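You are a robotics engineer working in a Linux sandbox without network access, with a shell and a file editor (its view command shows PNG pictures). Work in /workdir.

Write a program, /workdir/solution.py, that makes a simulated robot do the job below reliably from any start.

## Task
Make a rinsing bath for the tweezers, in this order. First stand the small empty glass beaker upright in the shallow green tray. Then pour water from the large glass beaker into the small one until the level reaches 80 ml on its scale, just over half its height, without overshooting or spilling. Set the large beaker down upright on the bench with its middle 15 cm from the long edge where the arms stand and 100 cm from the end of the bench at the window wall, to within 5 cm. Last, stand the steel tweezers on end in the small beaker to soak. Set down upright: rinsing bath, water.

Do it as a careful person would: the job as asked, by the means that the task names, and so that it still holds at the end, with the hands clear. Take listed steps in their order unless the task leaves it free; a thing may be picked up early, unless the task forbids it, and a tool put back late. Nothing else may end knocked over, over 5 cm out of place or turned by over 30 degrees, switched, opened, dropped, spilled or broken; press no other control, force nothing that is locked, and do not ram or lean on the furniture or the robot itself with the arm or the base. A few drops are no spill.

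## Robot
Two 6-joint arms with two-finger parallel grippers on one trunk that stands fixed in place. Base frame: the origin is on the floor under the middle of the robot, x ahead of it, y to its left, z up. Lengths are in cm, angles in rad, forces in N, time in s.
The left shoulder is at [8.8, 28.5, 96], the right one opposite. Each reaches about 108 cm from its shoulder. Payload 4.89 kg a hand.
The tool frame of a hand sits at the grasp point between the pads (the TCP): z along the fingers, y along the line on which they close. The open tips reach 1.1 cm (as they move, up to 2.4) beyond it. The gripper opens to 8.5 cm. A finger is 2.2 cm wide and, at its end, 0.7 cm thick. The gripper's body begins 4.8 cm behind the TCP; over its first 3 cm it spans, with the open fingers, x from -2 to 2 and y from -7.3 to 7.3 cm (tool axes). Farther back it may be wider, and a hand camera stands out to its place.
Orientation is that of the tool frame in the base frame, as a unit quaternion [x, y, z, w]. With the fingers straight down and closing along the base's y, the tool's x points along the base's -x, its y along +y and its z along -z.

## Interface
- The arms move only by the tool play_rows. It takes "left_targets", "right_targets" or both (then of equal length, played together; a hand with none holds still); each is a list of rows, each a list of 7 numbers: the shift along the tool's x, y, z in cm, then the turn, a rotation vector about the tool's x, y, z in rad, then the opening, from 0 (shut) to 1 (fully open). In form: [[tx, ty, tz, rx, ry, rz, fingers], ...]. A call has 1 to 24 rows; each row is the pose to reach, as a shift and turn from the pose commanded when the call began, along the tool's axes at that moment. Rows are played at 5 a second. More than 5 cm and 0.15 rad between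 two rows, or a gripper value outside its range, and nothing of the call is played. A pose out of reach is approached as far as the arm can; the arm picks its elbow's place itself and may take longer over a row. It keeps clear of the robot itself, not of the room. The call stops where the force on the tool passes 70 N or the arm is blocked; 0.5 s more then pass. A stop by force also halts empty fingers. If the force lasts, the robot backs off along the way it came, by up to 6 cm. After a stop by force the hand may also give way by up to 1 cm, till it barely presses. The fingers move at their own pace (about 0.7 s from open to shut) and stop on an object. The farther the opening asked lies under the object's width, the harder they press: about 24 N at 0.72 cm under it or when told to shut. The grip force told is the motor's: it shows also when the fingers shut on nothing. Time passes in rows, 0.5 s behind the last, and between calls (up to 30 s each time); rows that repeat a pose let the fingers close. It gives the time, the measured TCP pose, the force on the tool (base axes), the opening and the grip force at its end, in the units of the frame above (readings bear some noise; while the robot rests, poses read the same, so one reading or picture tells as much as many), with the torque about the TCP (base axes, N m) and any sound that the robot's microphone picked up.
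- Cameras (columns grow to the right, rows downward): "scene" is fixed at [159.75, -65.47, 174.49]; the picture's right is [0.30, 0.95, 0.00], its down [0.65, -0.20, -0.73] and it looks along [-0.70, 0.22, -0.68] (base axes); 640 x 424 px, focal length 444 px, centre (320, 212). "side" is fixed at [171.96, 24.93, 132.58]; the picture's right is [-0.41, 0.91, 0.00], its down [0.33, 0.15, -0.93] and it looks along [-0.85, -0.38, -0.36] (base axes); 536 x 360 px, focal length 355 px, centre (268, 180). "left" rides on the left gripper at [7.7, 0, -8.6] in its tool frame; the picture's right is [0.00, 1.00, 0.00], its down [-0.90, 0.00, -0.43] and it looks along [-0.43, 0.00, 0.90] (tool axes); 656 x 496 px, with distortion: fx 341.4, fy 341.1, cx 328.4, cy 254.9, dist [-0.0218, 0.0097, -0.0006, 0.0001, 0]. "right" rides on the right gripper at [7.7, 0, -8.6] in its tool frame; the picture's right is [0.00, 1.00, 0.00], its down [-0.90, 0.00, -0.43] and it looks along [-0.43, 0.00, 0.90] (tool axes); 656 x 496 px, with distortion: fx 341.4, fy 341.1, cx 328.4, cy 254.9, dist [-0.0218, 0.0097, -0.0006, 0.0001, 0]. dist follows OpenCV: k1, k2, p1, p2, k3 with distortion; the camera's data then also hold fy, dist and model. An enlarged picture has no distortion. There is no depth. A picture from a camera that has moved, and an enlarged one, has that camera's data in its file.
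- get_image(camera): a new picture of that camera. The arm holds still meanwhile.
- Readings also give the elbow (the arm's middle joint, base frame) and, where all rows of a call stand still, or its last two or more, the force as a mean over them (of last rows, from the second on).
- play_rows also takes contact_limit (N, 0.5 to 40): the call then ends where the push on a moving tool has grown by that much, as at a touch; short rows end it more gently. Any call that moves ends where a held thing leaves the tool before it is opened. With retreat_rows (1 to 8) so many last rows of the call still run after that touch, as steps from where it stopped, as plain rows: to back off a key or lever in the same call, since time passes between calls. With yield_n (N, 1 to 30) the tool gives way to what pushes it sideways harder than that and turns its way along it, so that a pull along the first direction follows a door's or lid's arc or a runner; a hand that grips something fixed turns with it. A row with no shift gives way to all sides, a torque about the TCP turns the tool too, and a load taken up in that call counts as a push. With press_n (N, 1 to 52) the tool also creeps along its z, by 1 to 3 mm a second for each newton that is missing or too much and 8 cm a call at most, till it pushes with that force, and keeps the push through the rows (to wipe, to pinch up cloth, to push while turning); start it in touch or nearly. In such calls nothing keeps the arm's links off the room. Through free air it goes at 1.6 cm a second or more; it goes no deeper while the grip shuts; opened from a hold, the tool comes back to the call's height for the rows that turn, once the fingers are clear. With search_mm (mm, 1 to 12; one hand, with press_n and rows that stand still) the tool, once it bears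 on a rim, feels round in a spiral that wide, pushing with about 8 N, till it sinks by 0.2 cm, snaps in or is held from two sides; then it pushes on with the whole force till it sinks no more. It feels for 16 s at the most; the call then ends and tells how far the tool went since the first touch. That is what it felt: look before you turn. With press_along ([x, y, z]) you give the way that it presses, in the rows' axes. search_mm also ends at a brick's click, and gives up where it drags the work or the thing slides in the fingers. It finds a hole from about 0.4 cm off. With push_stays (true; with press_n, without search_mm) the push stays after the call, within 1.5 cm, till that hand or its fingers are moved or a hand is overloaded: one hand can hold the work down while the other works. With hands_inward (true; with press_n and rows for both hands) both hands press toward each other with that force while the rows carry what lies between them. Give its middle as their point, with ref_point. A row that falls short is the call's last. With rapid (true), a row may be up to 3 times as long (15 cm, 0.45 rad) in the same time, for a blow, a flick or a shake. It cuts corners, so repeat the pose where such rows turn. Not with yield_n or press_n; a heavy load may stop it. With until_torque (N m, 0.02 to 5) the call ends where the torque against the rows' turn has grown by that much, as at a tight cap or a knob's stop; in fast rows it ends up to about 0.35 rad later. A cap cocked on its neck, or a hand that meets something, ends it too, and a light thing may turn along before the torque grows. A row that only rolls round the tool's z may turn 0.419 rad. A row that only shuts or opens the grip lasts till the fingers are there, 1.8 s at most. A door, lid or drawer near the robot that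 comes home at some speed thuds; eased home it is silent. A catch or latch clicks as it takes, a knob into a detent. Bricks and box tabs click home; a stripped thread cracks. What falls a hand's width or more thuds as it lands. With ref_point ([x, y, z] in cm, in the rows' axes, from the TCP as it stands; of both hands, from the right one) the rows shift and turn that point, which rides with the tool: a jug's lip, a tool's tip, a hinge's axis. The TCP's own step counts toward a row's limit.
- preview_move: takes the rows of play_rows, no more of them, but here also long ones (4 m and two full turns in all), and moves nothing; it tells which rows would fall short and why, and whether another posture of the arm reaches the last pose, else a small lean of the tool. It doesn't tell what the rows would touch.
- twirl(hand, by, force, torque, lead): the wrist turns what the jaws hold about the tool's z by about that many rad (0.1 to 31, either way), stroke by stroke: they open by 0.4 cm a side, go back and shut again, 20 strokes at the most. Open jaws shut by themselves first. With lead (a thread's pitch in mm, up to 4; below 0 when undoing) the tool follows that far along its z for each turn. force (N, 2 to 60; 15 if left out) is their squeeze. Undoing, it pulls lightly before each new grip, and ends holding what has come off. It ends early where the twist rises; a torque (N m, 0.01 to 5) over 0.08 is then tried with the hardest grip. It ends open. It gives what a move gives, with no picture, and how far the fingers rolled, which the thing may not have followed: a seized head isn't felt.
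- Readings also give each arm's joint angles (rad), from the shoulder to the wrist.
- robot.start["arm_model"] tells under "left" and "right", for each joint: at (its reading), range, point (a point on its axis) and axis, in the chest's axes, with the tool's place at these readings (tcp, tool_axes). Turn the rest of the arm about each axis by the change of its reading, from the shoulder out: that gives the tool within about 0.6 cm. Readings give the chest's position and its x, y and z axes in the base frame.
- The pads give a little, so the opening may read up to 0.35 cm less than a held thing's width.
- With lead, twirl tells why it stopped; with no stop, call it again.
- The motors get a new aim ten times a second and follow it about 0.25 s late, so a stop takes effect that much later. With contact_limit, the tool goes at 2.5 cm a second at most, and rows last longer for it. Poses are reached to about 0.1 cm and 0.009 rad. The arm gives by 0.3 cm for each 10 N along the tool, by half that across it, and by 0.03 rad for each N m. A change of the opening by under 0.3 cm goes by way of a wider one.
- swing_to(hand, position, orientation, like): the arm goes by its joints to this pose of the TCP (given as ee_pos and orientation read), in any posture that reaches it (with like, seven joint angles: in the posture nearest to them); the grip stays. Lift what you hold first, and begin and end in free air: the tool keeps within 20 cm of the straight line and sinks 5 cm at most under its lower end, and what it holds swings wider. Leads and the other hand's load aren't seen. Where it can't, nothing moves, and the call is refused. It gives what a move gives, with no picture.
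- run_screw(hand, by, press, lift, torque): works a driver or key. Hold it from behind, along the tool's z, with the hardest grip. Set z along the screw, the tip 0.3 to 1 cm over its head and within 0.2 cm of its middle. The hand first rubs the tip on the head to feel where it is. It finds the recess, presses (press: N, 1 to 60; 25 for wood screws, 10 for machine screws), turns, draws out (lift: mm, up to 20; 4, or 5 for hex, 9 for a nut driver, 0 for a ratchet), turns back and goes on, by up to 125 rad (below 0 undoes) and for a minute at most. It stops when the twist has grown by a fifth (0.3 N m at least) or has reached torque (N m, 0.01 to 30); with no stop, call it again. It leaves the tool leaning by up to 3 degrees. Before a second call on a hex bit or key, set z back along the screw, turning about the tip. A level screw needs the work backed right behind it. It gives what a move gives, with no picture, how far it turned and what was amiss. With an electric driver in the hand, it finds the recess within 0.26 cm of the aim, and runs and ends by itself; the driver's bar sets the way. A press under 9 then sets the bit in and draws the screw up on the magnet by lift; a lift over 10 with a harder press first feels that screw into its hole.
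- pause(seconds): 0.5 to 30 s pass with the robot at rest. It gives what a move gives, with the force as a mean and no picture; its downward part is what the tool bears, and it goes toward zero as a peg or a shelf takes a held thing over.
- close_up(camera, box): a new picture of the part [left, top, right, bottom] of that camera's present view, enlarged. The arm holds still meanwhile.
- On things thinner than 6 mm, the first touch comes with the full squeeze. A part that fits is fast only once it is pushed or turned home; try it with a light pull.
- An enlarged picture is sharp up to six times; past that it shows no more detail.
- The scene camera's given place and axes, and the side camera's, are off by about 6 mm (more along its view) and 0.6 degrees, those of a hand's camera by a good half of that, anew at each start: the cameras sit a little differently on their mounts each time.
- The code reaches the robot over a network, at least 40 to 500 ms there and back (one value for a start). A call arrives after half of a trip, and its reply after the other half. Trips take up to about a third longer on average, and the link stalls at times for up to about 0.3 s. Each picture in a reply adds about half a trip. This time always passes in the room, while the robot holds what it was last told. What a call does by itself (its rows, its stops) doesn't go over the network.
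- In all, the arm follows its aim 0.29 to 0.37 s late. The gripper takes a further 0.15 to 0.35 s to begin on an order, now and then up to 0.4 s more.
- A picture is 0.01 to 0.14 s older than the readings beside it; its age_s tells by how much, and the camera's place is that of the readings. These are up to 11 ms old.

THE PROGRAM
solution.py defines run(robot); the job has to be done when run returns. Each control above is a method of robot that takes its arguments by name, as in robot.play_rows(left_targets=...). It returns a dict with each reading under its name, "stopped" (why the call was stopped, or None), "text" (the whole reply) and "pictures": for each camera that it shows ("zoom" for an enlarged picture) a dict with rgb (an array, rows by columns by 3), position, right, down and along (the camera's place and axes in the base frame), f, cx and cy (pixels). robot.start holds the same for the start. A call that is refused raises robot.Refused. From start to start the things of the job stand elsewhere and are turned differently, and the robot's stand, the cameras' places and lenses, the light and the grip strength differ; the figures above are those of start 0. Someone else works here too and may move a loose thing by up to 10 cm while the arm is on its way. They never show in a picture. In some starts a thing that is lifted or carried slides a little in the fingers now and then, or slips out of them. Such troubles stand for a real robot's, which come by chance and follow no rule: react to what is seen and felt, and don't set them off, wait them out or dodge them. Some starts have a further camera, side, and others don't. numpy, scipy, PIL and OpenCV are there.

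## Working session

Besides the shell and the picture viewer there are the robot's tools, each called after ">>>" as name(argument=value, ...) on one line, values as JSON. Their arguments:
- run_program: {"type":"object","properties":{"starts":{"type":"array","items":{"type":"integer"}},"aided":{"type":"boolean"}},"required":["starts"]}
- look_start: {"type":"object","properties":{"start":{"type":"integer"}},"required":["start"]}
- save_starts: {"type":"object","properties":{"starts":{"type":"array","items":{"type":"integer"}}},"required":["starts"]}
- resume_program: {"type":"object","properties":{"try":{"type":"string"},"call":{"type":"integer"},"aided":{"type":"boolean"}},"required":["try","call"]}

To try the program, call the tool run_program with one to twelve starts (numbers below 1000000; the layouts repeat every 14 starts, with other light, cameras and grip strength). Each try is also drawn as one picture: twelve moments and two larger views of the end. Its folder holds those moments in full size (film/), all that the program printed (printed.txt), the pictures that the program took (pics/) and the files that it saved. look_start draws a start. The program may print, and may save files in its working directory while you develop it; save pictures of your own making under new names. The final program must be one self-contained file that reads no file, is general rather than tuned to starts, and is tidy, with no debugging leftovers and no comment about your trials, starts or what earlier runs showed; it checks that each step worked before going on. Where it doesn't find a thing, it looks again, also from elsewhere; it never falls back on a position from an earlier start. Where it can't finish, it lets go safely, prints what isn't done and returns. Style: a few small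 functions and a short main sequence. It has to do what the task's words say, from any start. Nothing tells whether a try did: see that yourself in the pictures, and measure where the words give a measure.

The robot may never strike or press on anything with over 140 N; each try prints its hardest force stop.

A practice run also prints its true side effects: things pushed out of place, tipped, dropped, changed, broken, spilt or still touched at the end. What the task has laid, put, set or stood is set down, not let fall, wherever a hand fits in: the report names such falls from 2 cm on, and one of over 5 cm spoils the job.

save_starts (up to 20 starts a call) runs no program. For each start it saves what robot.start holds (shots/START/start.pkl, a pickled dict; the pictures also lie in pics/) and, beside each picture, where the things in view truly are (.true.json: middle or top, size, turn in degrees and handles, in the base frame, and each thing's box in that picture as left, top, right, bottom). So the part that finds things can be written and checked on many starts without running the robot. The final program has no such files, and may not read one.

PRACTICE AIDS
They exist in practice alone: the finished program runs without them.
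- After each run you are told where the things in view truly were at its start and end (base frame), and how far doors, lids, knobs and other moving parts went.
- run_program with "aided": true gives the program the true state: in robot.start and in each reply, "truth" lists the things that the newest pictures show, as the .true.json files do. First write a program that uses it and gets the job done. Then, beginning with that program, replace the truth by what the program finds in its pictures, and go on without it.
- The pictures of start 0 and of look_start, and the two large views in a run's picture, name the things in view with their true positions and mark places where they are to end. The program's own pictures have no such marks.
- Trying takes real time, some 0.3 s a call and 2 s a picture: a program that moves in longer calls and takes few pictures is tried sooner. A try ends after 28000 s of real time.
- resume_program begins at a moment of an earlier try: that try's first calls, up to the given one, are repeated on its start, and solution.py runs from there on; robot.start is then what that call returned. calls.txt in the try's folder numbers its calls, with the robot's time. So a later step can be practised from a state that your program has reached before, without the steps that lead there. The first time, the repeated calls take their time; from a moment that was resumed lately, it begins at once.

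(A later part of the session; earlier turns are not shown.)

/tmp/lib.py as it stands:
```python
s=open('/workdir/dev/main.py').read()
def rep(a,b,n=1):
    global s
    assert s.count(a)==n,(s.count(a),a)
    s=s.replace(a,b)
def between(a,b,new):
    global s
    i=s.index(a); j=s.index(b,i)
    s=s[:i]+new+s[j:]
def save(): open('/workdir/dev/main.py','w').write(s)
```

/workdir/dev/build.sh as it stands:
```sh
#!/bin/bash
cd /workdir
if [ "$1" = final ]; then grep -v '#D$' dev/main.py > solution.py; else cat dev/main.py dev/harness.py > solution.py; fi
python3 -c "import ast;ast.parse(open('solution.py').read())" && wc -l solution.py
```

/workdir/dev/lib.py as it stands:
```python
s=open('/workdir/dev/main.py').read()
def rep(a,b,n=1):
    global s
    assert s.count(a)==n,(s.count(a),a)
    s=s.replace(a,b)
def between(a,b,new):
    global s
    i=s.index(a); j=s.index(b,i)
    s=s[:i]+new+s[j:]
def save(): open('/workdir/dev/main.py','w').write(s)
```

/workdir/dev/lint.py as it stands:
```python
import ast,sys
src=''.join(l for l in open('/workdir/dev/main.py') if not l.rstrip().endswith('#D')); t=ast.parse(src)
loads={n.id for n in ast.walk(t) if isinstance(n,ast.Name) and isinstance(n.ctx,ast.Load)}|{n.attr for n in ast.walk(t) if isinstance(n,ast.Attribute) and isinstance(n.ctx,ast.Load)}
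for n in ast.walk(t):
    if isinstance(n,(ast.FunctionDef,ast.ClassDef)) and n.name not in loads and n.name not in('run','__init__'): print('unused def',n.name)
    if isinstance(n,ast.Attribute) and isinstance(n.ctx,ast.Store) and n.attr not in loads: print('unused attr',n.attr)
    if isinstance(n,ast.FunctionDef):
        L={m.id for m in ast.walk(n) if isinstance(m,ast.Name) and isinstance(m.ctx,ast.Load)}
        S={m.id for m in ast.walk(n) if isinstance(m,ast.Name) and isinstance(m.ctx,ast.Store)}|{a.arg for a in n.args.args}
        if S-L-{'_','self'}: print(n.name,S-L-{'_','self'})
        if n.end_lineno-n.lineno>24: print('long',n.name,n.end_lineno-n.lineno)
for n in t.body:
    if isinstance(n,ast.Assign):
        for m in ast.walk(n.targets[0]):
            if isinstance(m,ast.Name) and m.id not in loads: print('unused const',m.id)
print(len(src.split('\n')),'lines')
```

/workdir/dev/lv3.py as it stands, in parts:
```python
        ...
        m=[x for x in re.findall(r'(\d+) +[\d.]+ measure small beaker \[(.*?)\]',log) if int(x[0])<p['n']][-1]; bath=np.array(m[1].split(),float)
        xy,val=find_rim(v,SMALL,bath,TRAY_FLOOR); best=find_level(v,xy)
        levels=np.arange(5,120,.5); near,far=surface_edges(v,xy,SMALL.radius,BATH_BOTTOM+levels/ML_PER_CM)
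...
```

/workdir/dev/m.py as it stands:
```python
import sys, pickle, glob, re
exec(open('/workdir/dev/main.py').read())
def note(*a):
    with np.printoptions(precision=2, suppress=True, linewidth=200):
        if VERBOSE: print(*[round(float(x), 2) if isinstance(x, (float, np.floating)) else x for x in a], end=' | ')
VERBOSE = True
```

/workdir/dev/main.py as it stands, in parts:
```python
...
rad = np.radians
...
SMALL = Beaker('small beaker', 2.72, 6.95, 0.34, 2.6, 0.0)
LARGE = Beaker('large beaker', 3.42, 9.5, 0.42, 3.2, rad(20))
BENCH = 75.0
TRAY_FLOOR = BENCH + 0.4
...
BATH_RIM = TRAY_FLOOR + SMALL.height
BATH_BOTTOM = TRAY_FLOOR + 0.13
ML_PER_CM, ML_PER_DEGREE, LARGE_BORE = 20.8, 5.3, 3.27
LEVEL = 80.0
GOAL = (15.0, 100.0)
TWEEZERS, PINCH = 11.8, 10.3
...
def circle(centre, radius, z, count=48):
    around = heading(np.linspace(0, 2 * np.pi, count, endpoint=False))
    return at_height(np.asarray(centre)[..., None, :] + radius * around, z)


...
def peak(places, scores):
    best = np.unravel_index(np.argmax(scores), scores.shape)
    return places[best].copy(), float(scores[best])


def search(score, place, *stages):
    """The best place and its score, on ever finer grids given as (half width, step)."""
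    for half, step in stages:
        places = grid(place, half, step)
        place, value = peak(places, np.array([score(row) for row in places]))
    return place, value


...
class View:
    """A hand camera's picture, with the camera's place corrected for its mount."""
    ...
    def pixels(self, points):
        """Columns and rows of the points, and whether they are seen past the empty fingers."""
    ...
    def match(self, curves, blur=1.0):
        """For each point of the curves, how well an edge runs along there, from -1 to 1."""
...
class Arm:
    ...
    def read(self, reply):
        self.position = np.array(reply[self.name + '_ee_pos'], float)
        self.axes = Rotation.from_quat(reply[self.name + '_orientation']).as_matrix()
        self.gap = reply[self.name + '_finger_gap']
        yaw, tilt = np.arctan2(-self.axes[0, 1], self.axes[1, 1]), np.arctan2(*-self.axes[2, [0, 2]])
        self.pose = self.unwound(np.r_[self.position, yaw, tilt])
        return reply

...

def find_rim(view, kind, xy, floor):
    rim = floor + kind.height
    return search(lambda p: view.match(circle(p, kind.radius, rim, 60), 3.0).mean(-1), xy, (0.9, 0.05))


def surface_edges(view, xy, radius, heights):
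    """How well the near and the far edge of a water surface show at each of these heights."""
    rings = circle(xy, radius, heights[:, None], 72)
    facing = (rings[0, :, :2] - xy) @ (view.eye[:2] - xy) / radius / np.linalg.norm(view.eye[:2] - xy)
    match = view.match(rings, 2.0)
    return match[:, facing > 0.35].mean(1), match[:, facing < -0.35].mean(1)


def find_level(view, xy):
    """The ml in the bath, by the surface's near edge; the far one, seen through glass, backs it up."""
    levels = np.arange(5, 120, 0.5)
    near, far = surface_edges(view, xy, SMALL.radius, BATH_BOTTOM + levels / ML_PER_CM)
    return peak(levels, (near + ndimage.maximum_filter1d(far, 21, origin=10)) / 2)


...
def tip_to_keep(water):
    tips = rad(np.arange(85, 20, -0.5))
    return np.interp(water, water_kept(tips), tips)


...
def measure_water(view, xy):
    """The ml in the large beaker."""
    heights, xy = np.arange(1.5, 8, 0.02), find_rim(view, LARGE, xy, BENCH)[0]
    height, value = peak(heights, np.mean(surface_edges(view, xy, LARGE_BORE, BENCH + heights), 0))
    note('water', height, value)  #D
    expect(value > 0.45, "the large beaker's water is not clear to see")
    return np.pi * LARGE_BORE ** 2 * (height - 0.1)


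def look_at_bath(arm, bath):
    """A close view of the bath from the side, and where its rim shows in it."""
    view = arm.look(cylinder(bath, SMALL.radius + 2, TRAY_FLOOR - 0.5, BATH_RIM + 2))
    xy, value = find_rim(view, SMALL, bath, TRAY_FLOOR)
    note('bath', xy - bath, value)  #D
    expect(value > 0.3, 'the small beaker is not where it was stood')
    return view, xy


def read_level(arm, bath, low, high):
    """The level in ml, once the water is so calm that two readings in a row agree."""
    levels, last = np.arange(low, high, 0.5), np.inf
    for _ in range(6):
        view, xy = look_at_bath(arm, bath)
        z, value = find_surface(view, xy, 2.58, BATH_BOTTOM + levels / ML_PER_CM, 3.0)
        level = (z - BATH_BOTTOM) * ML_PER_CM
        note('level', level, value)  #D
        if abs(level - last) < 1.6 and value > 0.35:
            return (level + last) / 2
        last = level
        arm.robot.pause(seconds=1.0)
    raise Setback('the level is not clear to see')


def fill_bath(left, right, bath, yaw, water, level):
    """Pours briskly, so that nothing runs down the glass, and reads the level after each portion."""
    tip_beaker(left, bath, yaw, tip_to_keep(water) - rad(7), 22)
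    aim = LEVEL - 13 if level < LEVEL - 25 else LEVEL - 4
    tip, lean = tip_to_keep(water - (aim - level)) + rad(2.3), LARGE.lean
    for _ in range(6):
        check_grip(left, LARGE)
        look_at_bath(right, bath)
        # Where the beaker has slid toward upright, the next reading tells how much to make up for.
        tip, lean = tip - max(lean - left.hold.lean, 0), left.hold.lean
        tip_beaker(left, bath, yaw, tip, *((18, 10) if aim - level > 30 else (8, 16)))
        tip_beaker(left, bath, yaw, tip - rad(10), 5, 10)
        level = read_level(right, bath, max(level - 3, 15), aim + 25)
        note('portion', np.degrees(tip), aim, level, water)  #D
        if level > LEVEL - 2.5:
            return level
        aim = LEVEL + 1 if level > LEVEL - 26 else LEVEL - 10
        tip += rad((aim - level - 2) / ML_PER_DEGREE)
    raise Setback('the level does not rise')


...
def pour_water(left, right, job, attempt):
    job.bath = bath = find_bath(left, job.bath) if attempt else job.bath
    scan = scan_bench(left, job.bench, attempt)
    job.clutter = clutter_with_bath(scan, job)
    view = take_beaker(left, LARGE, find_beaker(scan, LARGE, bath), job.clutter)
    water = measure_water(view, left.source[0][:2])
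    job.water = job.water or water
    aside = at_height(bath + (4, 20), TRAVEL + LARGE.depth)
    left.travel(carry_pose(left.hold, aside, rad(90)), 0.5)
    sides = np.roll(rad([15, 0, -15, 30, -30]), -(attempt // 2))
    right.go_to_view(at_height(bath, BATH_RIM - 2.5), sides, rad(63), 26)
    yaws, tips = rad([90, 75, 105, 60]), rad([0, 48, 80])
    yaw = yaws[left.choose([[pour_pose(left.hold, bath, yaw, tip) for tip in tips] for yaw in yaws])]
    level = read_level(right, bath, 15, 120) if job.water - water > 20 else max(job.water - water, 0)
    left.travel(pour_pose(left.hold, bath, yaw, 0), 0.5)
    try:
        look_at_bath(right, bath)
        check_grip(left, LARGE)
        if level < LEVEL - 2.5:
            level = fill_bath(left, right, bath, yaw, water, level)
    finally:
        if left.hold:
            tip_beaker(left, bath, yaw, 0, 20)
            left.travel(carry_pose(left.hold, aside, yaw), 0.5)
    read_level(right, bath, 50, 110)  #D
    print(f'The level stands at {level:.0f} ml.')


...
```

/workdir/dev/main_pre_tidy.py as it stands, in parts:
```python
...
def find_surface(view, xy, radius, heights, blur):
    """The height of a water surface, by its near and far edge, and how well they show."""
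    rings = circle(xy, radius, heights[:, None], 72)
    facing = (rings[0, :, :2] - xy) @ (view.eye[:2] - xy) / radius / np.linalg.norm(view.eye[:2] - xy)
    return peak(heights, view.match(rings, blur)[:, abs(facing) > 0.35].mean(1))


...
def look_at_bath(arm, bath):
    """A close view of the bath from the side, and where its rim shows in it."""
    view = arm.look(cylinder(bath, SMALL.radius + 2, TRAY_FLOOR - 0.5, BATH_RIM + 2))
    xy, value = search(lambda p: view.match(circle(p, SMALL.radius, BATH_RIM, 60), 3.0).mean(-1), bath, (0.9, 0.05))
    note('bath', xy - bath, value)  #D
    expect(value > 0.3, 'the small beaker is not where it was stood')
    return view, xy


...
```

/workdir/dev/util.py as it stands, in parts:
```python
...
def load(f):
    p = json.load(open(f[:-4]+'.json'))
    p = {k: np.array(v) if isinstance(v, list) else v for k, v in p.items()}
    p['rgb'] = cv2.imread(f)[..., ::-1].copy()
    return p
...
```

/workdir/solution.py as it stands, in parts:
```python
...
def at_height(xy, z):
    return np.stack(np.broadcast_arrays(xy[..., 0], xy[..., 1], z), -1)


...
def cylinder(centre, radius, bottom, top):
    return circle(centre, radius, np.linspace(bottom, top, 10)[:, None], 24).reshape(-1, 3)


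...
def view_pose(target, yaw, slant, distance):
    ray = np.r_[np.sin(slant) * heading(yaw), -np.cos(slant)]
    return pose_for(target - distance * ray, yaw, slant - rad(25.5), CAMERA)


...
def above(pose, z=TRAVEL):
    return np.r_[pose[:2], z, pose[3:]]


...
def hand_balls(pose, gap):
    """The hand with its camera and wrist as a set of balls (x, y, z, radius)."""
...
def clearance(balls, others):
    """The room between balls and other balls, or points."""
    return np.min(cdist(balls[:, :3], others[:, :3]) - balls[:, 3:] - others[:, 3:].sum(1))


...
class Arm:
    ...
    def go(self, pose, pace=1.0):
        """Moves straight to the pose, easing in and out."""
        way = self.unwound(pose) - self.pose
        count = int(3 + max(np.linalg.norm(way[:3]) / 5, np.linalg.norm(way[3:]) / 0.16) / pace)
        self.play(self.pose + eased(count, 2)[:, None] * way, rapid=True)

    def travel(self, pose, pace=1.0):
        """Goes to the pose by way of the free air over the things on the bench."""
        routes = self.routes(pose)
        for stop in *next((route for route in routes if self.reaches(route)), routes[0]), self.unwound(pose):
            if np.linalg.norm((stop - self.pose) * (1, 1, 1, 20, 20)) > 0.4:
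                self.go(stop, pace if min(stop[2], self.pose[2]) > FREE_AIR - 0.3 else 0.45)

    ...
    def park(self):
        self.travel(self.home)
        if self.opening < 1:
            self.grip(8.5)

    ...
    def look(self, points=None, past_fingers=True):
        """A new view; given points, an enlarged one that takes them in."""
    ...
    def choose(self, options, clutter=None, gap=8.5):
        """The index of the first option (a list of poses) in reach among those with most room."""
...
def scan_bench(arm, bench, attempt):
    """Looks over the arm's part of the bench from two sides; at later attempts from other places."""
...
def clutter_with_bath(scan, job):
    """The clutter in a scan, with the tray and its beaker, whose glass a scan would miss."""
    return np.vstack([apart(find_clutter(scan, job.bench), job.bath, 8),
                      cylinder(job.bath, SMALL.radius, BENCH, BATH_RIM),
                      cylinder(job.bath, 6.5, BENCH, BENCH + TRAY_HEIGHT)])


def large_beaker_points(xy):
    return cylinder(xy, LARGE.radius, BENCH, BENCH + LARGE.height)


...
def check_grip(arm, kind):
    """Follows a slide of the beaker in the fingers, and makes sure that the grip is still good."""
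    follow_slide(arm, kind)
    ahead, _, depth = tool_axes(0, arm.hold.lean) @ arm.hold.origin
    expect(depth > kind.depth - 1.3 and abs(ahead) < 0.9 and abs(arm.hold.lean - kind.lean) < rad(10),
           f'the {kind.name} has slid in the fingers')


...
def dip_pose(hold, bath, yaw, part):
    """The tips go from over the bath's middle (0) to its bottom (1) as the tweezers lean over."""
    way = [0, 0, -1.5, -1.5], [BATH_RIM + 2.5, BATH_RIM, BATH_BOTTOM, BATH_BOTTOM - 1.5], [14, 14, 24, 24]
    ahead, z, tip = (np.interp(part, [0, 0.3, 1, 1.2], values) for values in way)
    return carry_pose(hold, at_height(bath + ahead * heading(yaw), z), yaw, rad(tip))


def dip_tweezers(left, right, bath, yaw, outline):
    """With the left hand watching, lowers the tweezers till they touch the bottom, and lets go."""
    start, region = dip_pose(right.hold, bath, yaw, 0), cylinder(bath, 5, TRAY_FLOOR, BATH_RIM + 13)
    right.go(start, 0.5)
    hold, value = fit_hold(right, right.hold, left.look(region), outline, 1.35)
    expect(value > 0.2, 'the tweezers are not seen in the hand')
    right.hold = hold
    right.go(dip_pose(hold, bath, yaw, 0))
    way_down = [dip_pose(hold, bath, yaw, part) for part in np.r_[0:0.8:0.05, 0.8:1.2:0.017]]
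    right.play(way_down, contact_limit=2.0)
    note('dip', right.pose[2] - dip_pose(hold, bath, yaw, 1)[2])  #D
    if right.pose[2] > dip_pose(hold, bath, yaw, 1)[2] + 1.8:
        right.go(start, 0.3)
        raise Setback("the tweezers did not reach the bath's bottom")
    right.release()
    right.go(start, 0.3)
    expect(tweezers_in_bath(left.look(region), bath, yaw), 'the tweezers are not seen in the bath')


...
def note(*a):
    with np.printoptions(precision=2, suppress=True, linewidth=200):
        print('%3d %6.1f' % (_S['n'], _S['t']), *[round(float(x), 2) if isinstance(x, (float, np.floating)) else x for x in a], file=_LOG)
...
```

```bash
cd /workdir; grep -n "water \|hold left" runs/012_start33/debug.txt | head; cat > /tmp/z.py <<'EOF'
exec(open('/workdir/dev/m.py').read())
import matplotlib
EOF
cat > /tmp/z.py <<'EOF'
exec(open('/workdir/dev/m.py').read())
ims=[]
for d in ('012_start33','015_start102','015_start101'):
    P=pickle.load(open(f'/workdir/runs/{d}/pics.pkl','rb')); log=open(f'/workdir/runs/{d}/debug.txt').read()
    n=int(re.findall(r'(\d+) +[\d.]+ water ',log)[0]); p=[p for p in P if p['n']<n and p['camera']=='left'][-1]; a=p['arms']['left']; v=View(p['pic'],a['mount'])
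    xy0=a['position'][:2]; xy,val=find_rim(v,LARGE,xy0,BENCH); print(xy-xy0,val)
    hs=np.arange(1.5,8,0.02)
    for c in (xy0,xy):
        s=np.mean(surface_edges(v,c,3.27,BENCH+hs),0); print([(round(hs[i],2),round(s[i],2)) for i in np.nonzero((s==ndimage.maximum_filter1d(s,25))&(s>0.3))[0]])
    im=cv2.resize(v.rgb[...,::-1],None,fx=2,fy=2,interpolation=cv2.INTER_CUBIC)
    for pts,col in ((circle(xy,3.42,84.5),(0,0,255)),(circle(xy,3.27,79.85),(0,255,0))):
        u,w,_=v.pixels(pts)
        for x,y in zip(u,w): cv2.circle(im,(int(2*x+.5),int(2*y+.5)),1,col,-1)
    ims.append(im[250:950,350:950])
cv2.imwrite('/workdir/v/a.png',np.hstack(ims))
EOF
python3 /tmp/z.py
```

```text
3:  0    0.0    T water [52.7 12.1 79.7  2. ]
37: 51   56.6 hold left [0.25 0.2  0.05] -0.57 0.79 unmoved 0.78  gap 8.54
39: 54   62.3 hold left [0.15 0.05 0.1 ] 0.0 0.7 unmoved 0.69  gap 5.56
44: 59   67.7 hold left [0.15 0.   0.1 ] -1.43 0.71 unmoved 0.71  gap 5.56
50: 65   79.7 hold left [0.05 0.   0.15] -1.15 0.76 unmoved 0.76  gap 5.56
67: 91  111.7 hold left [ 0.3  -0.1   0.15] 0.0 0.74 unmoved 0.74  gap 8.52
68: 93  116.7    T water [52.5 11.9 92.   2. ] ('l', 81.3)
69: 94  116.7 hold left [0.25 0.1  0.2 ] -0.29 0.72 unmoved 0.72  gap 7.04
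70: 94  116.7 water 5.14 0.74
71: 96  123.6    T water [53.3 11.9 91.9 91. ] ('l', 93.5)
[-0.75  0.1 ] 0.4088602662086487
[(np.float64(5.16), np.float32(0.75)), (np.float64(7.98), np.float32(0.37))]
[(np.float64(4.56), np.float32(0.51)), (np.float64(7.92), np.float32(0.53))]
[-0.85 -0.05] 0.32577723264694214
[(np.float64(5.16), np.float32(0.66)), (np.float64(7.98), np.float32(0.38))]
[(np.float64(4.56), np.float32(0.63)), (np.float64(7.64), np.float32(0.41)), (np.float64(7.98), np.float32(0.36))]
[-0.7 -0.6] 0.30755069851875305
[(np.float64(4.64), np.float32(0.93)), (np.float64(7.8), np.float32(0.52))]
[(np.float64(1.5), np.float32(0.35)), (np.float64(2.04), np.float32(0.32)), (np.float64(5.2), np.float32(0.62)), (np.float64(7.98), np.float32(0.38))]
```

View /workdir/v/a.png

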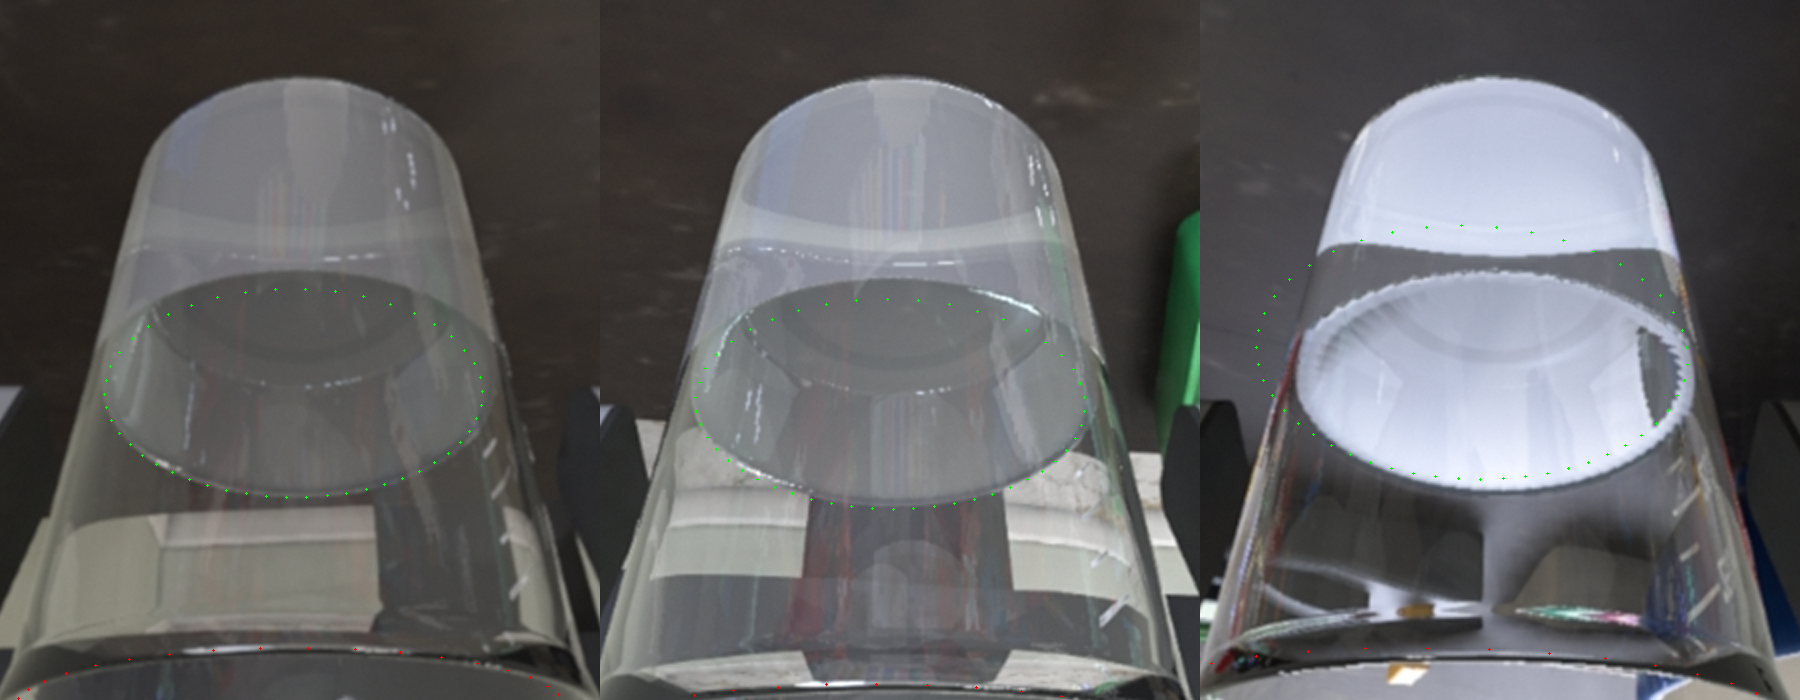

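```bash
cd /workdir; cat > /tmp/ed.py <<'EOF'
exec(open('/workdir/dev/lib.py').read())
rep('''def find_rim(view, kind, xy, floor):
    rim = floor + kind.height
    return search(lambda p: view.match(circle(p, kind.radius, rim, 60), 3.0).mean(-1), xy, (0.9, 0.05))


''','')
rep('''    heights, xy = np.arange(1.5, 8, 0.02), find_rim(view, LARGE, xy, BENCH)[0]
''','''    heights = np.arange(1.5, 7.5, 0.02)
''')
rep('''    xy, value = find_rim(view, SMALL, bath, TRAY_FLOOR)
''','''    xy, value = search(lambda p: view.match(circle(p, SMALL.radius, BATH_RIM, 60), 3.0).mean(-1),
                       bath, (0.9, 0.05))
''')
rep('''def find_level(view, xy):
    """The ml in the bath, by the surface's near edge; the far one, seen through glass, backs it up."""
    levels = np.arange(5, 120, 0.5)
    near, far = surface_edges(view, xy, SMALL.radius, BATH_BOTTOM + levels / ML_PER_CM)
    return peak(levels, (near + ndimage.maximum_filter1d(far, 21, origin=10)) / 2)
''','''def find_level(view, xy, least):
    """The ml in the bath, by the surface's near edge; the far one, which shows lower, backs it up."""
    levels = np.arange(5, 120, 0.5)
    near, far = surface_edges(view, xy, SMALL.radius, BATH_BOTTOM + levels / ML_PER_CM)
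    return peak(levels, (levels > least) * (near + ndimage.maximum_filter1d(far, 21, origin=10)) / 2)
''')
rep('''def read_level(arm, bath, low, high):
    """The level in ml, once the water is so calm that two readings in a row agree."""
    levels, last = np.arange(low, high, 0.5), np.inf
    for _ in range(6):
        view, xy = look_at_bath(arm, bath)
        z, value = find_surface(view, xy, 2.58, BATH_BOTTOM + levels / ML_PER_CM, 3.0)
        level = (z - BATH_BOTTOM) * ML_PER_CM
''','''def read_level(arm, bath, least):
    """The level in ml, once the water is so calm that two readings in a row agree."""
    last = np.inf
    for _ in range(6):
        level, value = find_level(*look_at_bath(arm, bath), least)
''')
rep('''    aim = LEVEL - 13 if level < LEVEL - 25 else LEVEL - 4
    tip, lean = tip_to_keep(water - (aim - level)) + rad(2.3), LARGE.lean
''','''    aim = LEVEL - 14 if level < LEVEL - 25 else LEVEL - 8
    tip, lean = tip_to_keep(water - (aim - level)), LARGE.lean
''')
rep('''        level = read_level(right, bath, max(level - 3, 15), aim + 25)
''','''        level = read_level(right, bath, level - 4)
''')
rep('''        if level > LEVEL - 2.5:
            return level
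        aim = LEVEL + 1 if level > LEVEL - 26 else LEVEL - 10
        tip += rad((aim - level - 2) / ML_PER_DEGREE)
''','''        if level > LEVEL - SHORTFALL:
            return level
        aim = LEVEL if level > LEVEL - 26 else LEVEL - 12
        tip += rad((aim - level) / ML_PER_DEGREE)
''')
rep("LEVEL = 80.0\n","LEVEL, SHORTFALL = 80.0, 1.8\n")
rep("    level = read_level(right, bath, 15, 120) if job.water - water > 20 else max(job.water - water, 0)","    level = read_level(right, bath, 10) if job.water - water > 20 else max(job.water - water, 0)")
rep("        if level < LEVEL - 2.5:","        if level < LEVEL - SHORTFALL:")
rep("    read_level(right, bath, 50, 110)  #D","    read_level(right, bath, 50)  #D")
save()
EOF
python3 /tmp/ed.py; sed -i 's/xy,val=find_rim(v,SMALL,bath,TRAY_FLOOR); best=find_level(v,xy)/xy,val=search(lambda q: v.match(circle(q,SMALL.radius,BATH_RIM,60),3.0).mean(-1),bath,(0.9,0.05)); best=find_level(v,xy,0)/' dev/lv3.py; python3 dev/lv3.py 012 015 016 | tail -3; python3 dev/lint.py; grep -n "BATH_BOTTOM" dev/main.py; sed -n '/^def fill_bath/,/^def pinch_place/p' dev/main.py
```

```text
[160.37   0.74] [4.63 0.07] [152.51   0.61] [171.32   0.93]
[7.05 0.84 0.44 0.4 ] [0.85 0.08 0.07 0.09] [5.   0.63 0.27 0.15] [10.    0.95  0.63  0.57]
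[88.46 73.92] 54.50532029301
long calibrate 26
stand_small_beaker {'right'}
991 lines
34:BATH_BOTTOM = TRAY_FLOOR + 0.13
618:    near, far = surface_edges(view, xy, SMALL.radius, BATH_BOTTOM + levels / ML_PER_CM)
845:    way = [0, 0, -1.5, -1.5], [BATH_RIM + 2.5, BATH_RIM, BATH_BOTTOM, BATH_BOTTOM - 1.5], [14, 14, 24, 24]
874:    foot = at_height(bath, BATH_BOTTOM)
def fill_bath(left, right, bath, yaw, water, level):
    """Pours briskly, so that nothing runs down the glass, and reads the level after each portion."""
    tip_beaker(left, bath, yaw, tip_to_keep(water) - rad(7), 22)
    aim = LEVEL - 14 if level < LEVEL - 25 else LEVEL - 8
    tip, lean = tip_to_keep(water - (aim - level)), LARGE.lean
    for _ in range(6):
        check_grip(left, LARGE)
        look_at_bath(right, bath)
        # Where the beaker has slid toward upright, the next reading tells how much to make up for.
        tip, lean = tip - max(lean - left.hold.lean, 0), left.hold.lean
        tip_beaker(left, bath, yaw, tip, *((18, 10) if aim - level > 30 else (8, 16)))
        tip_beaker(left, bath, yaw, tip - rad(10), 5, 10)
        level = read_level(right, bath, level - 4)
        note('portion', np.degrees(tip), aim, level, water)  #D
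        if level > LEVEL - SHORTFALL:
            return level
        aim = LEVEL if level > LEVEL - 26 else LEVEL - 12
        tip += rad((aim - level) / ML_PER_DEGREE)
    raise Setback('the level does not rise')


def pinch_place(middle, angle, yaw):
```

```bash
cd /workdir; cat > /tmp/ed.py <<'EOF'
exec(open('/workdir/dev/lib.py').read())
rep('''    for _ in range(6):
        check_grip(left, LARGE)
''','''    for _ in range(8):
        check_grip(left, LARGE)
''')
rep("        tip += rad((aim - level) / ML_PER_DEGREE)","        tip += rad(max(aim - level, 2.5) / ML_PER_DEGREE)")
rep("dip_pose(hold, bath, yaw, 1)[2] + 1.8:","dip_pose(hold, bath, yaw, 1)[2] + 2.1:")
save()
EOF
python3 /tmp/ed.py
cat > dev/sidecheck.py <<'EOF'
_carry = carry_out
def carry_out(robot, arms, job, words, step):
    done = _carry(robot, arms, job, words, step)
    if done and step is set_large_beaker_down:
        left, right = arms
        try:
            left.park()
            scan = scan_bench(right, job.bench, 0)
            clutter = np.vstack([clutter_with_bath(scan, job), job.clutter, large_beaker_points(job.large)])
            for yaws in ([0, -15, 15, -30], [60, 75, 45, 90]):
                poses = [view_pose(at_height(job.bath, BATH_BOTTOM + 3.85), rad(y), rad(83), d) for y in yaws for d in (24, 20)]
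                with suppress(Setback):
                    pose = poses[right.choose([[p] for p in poses], clutter)]
                    balls = hand_balls(pose, 8.5)
                    if clearance(balls, clutter) < 1: continue
                    right.travel(above(pose, 100)); right.go(pose, 0.5)
                    right.look(cylinder(job.bath, 3.3, TRAY_FLOOR + 1, BATH_RIM + 0.5)); note('side', np.degrees(pose[3]))
                    right.go(above(pose, 100), 0.5)
            right.park()
        except Setback as e:
            note('side failed', e)
    return done
EOF
dev/build.sh; cat dev/sidecheck.py >> solution.py
```

```text
1062 solution.py
```

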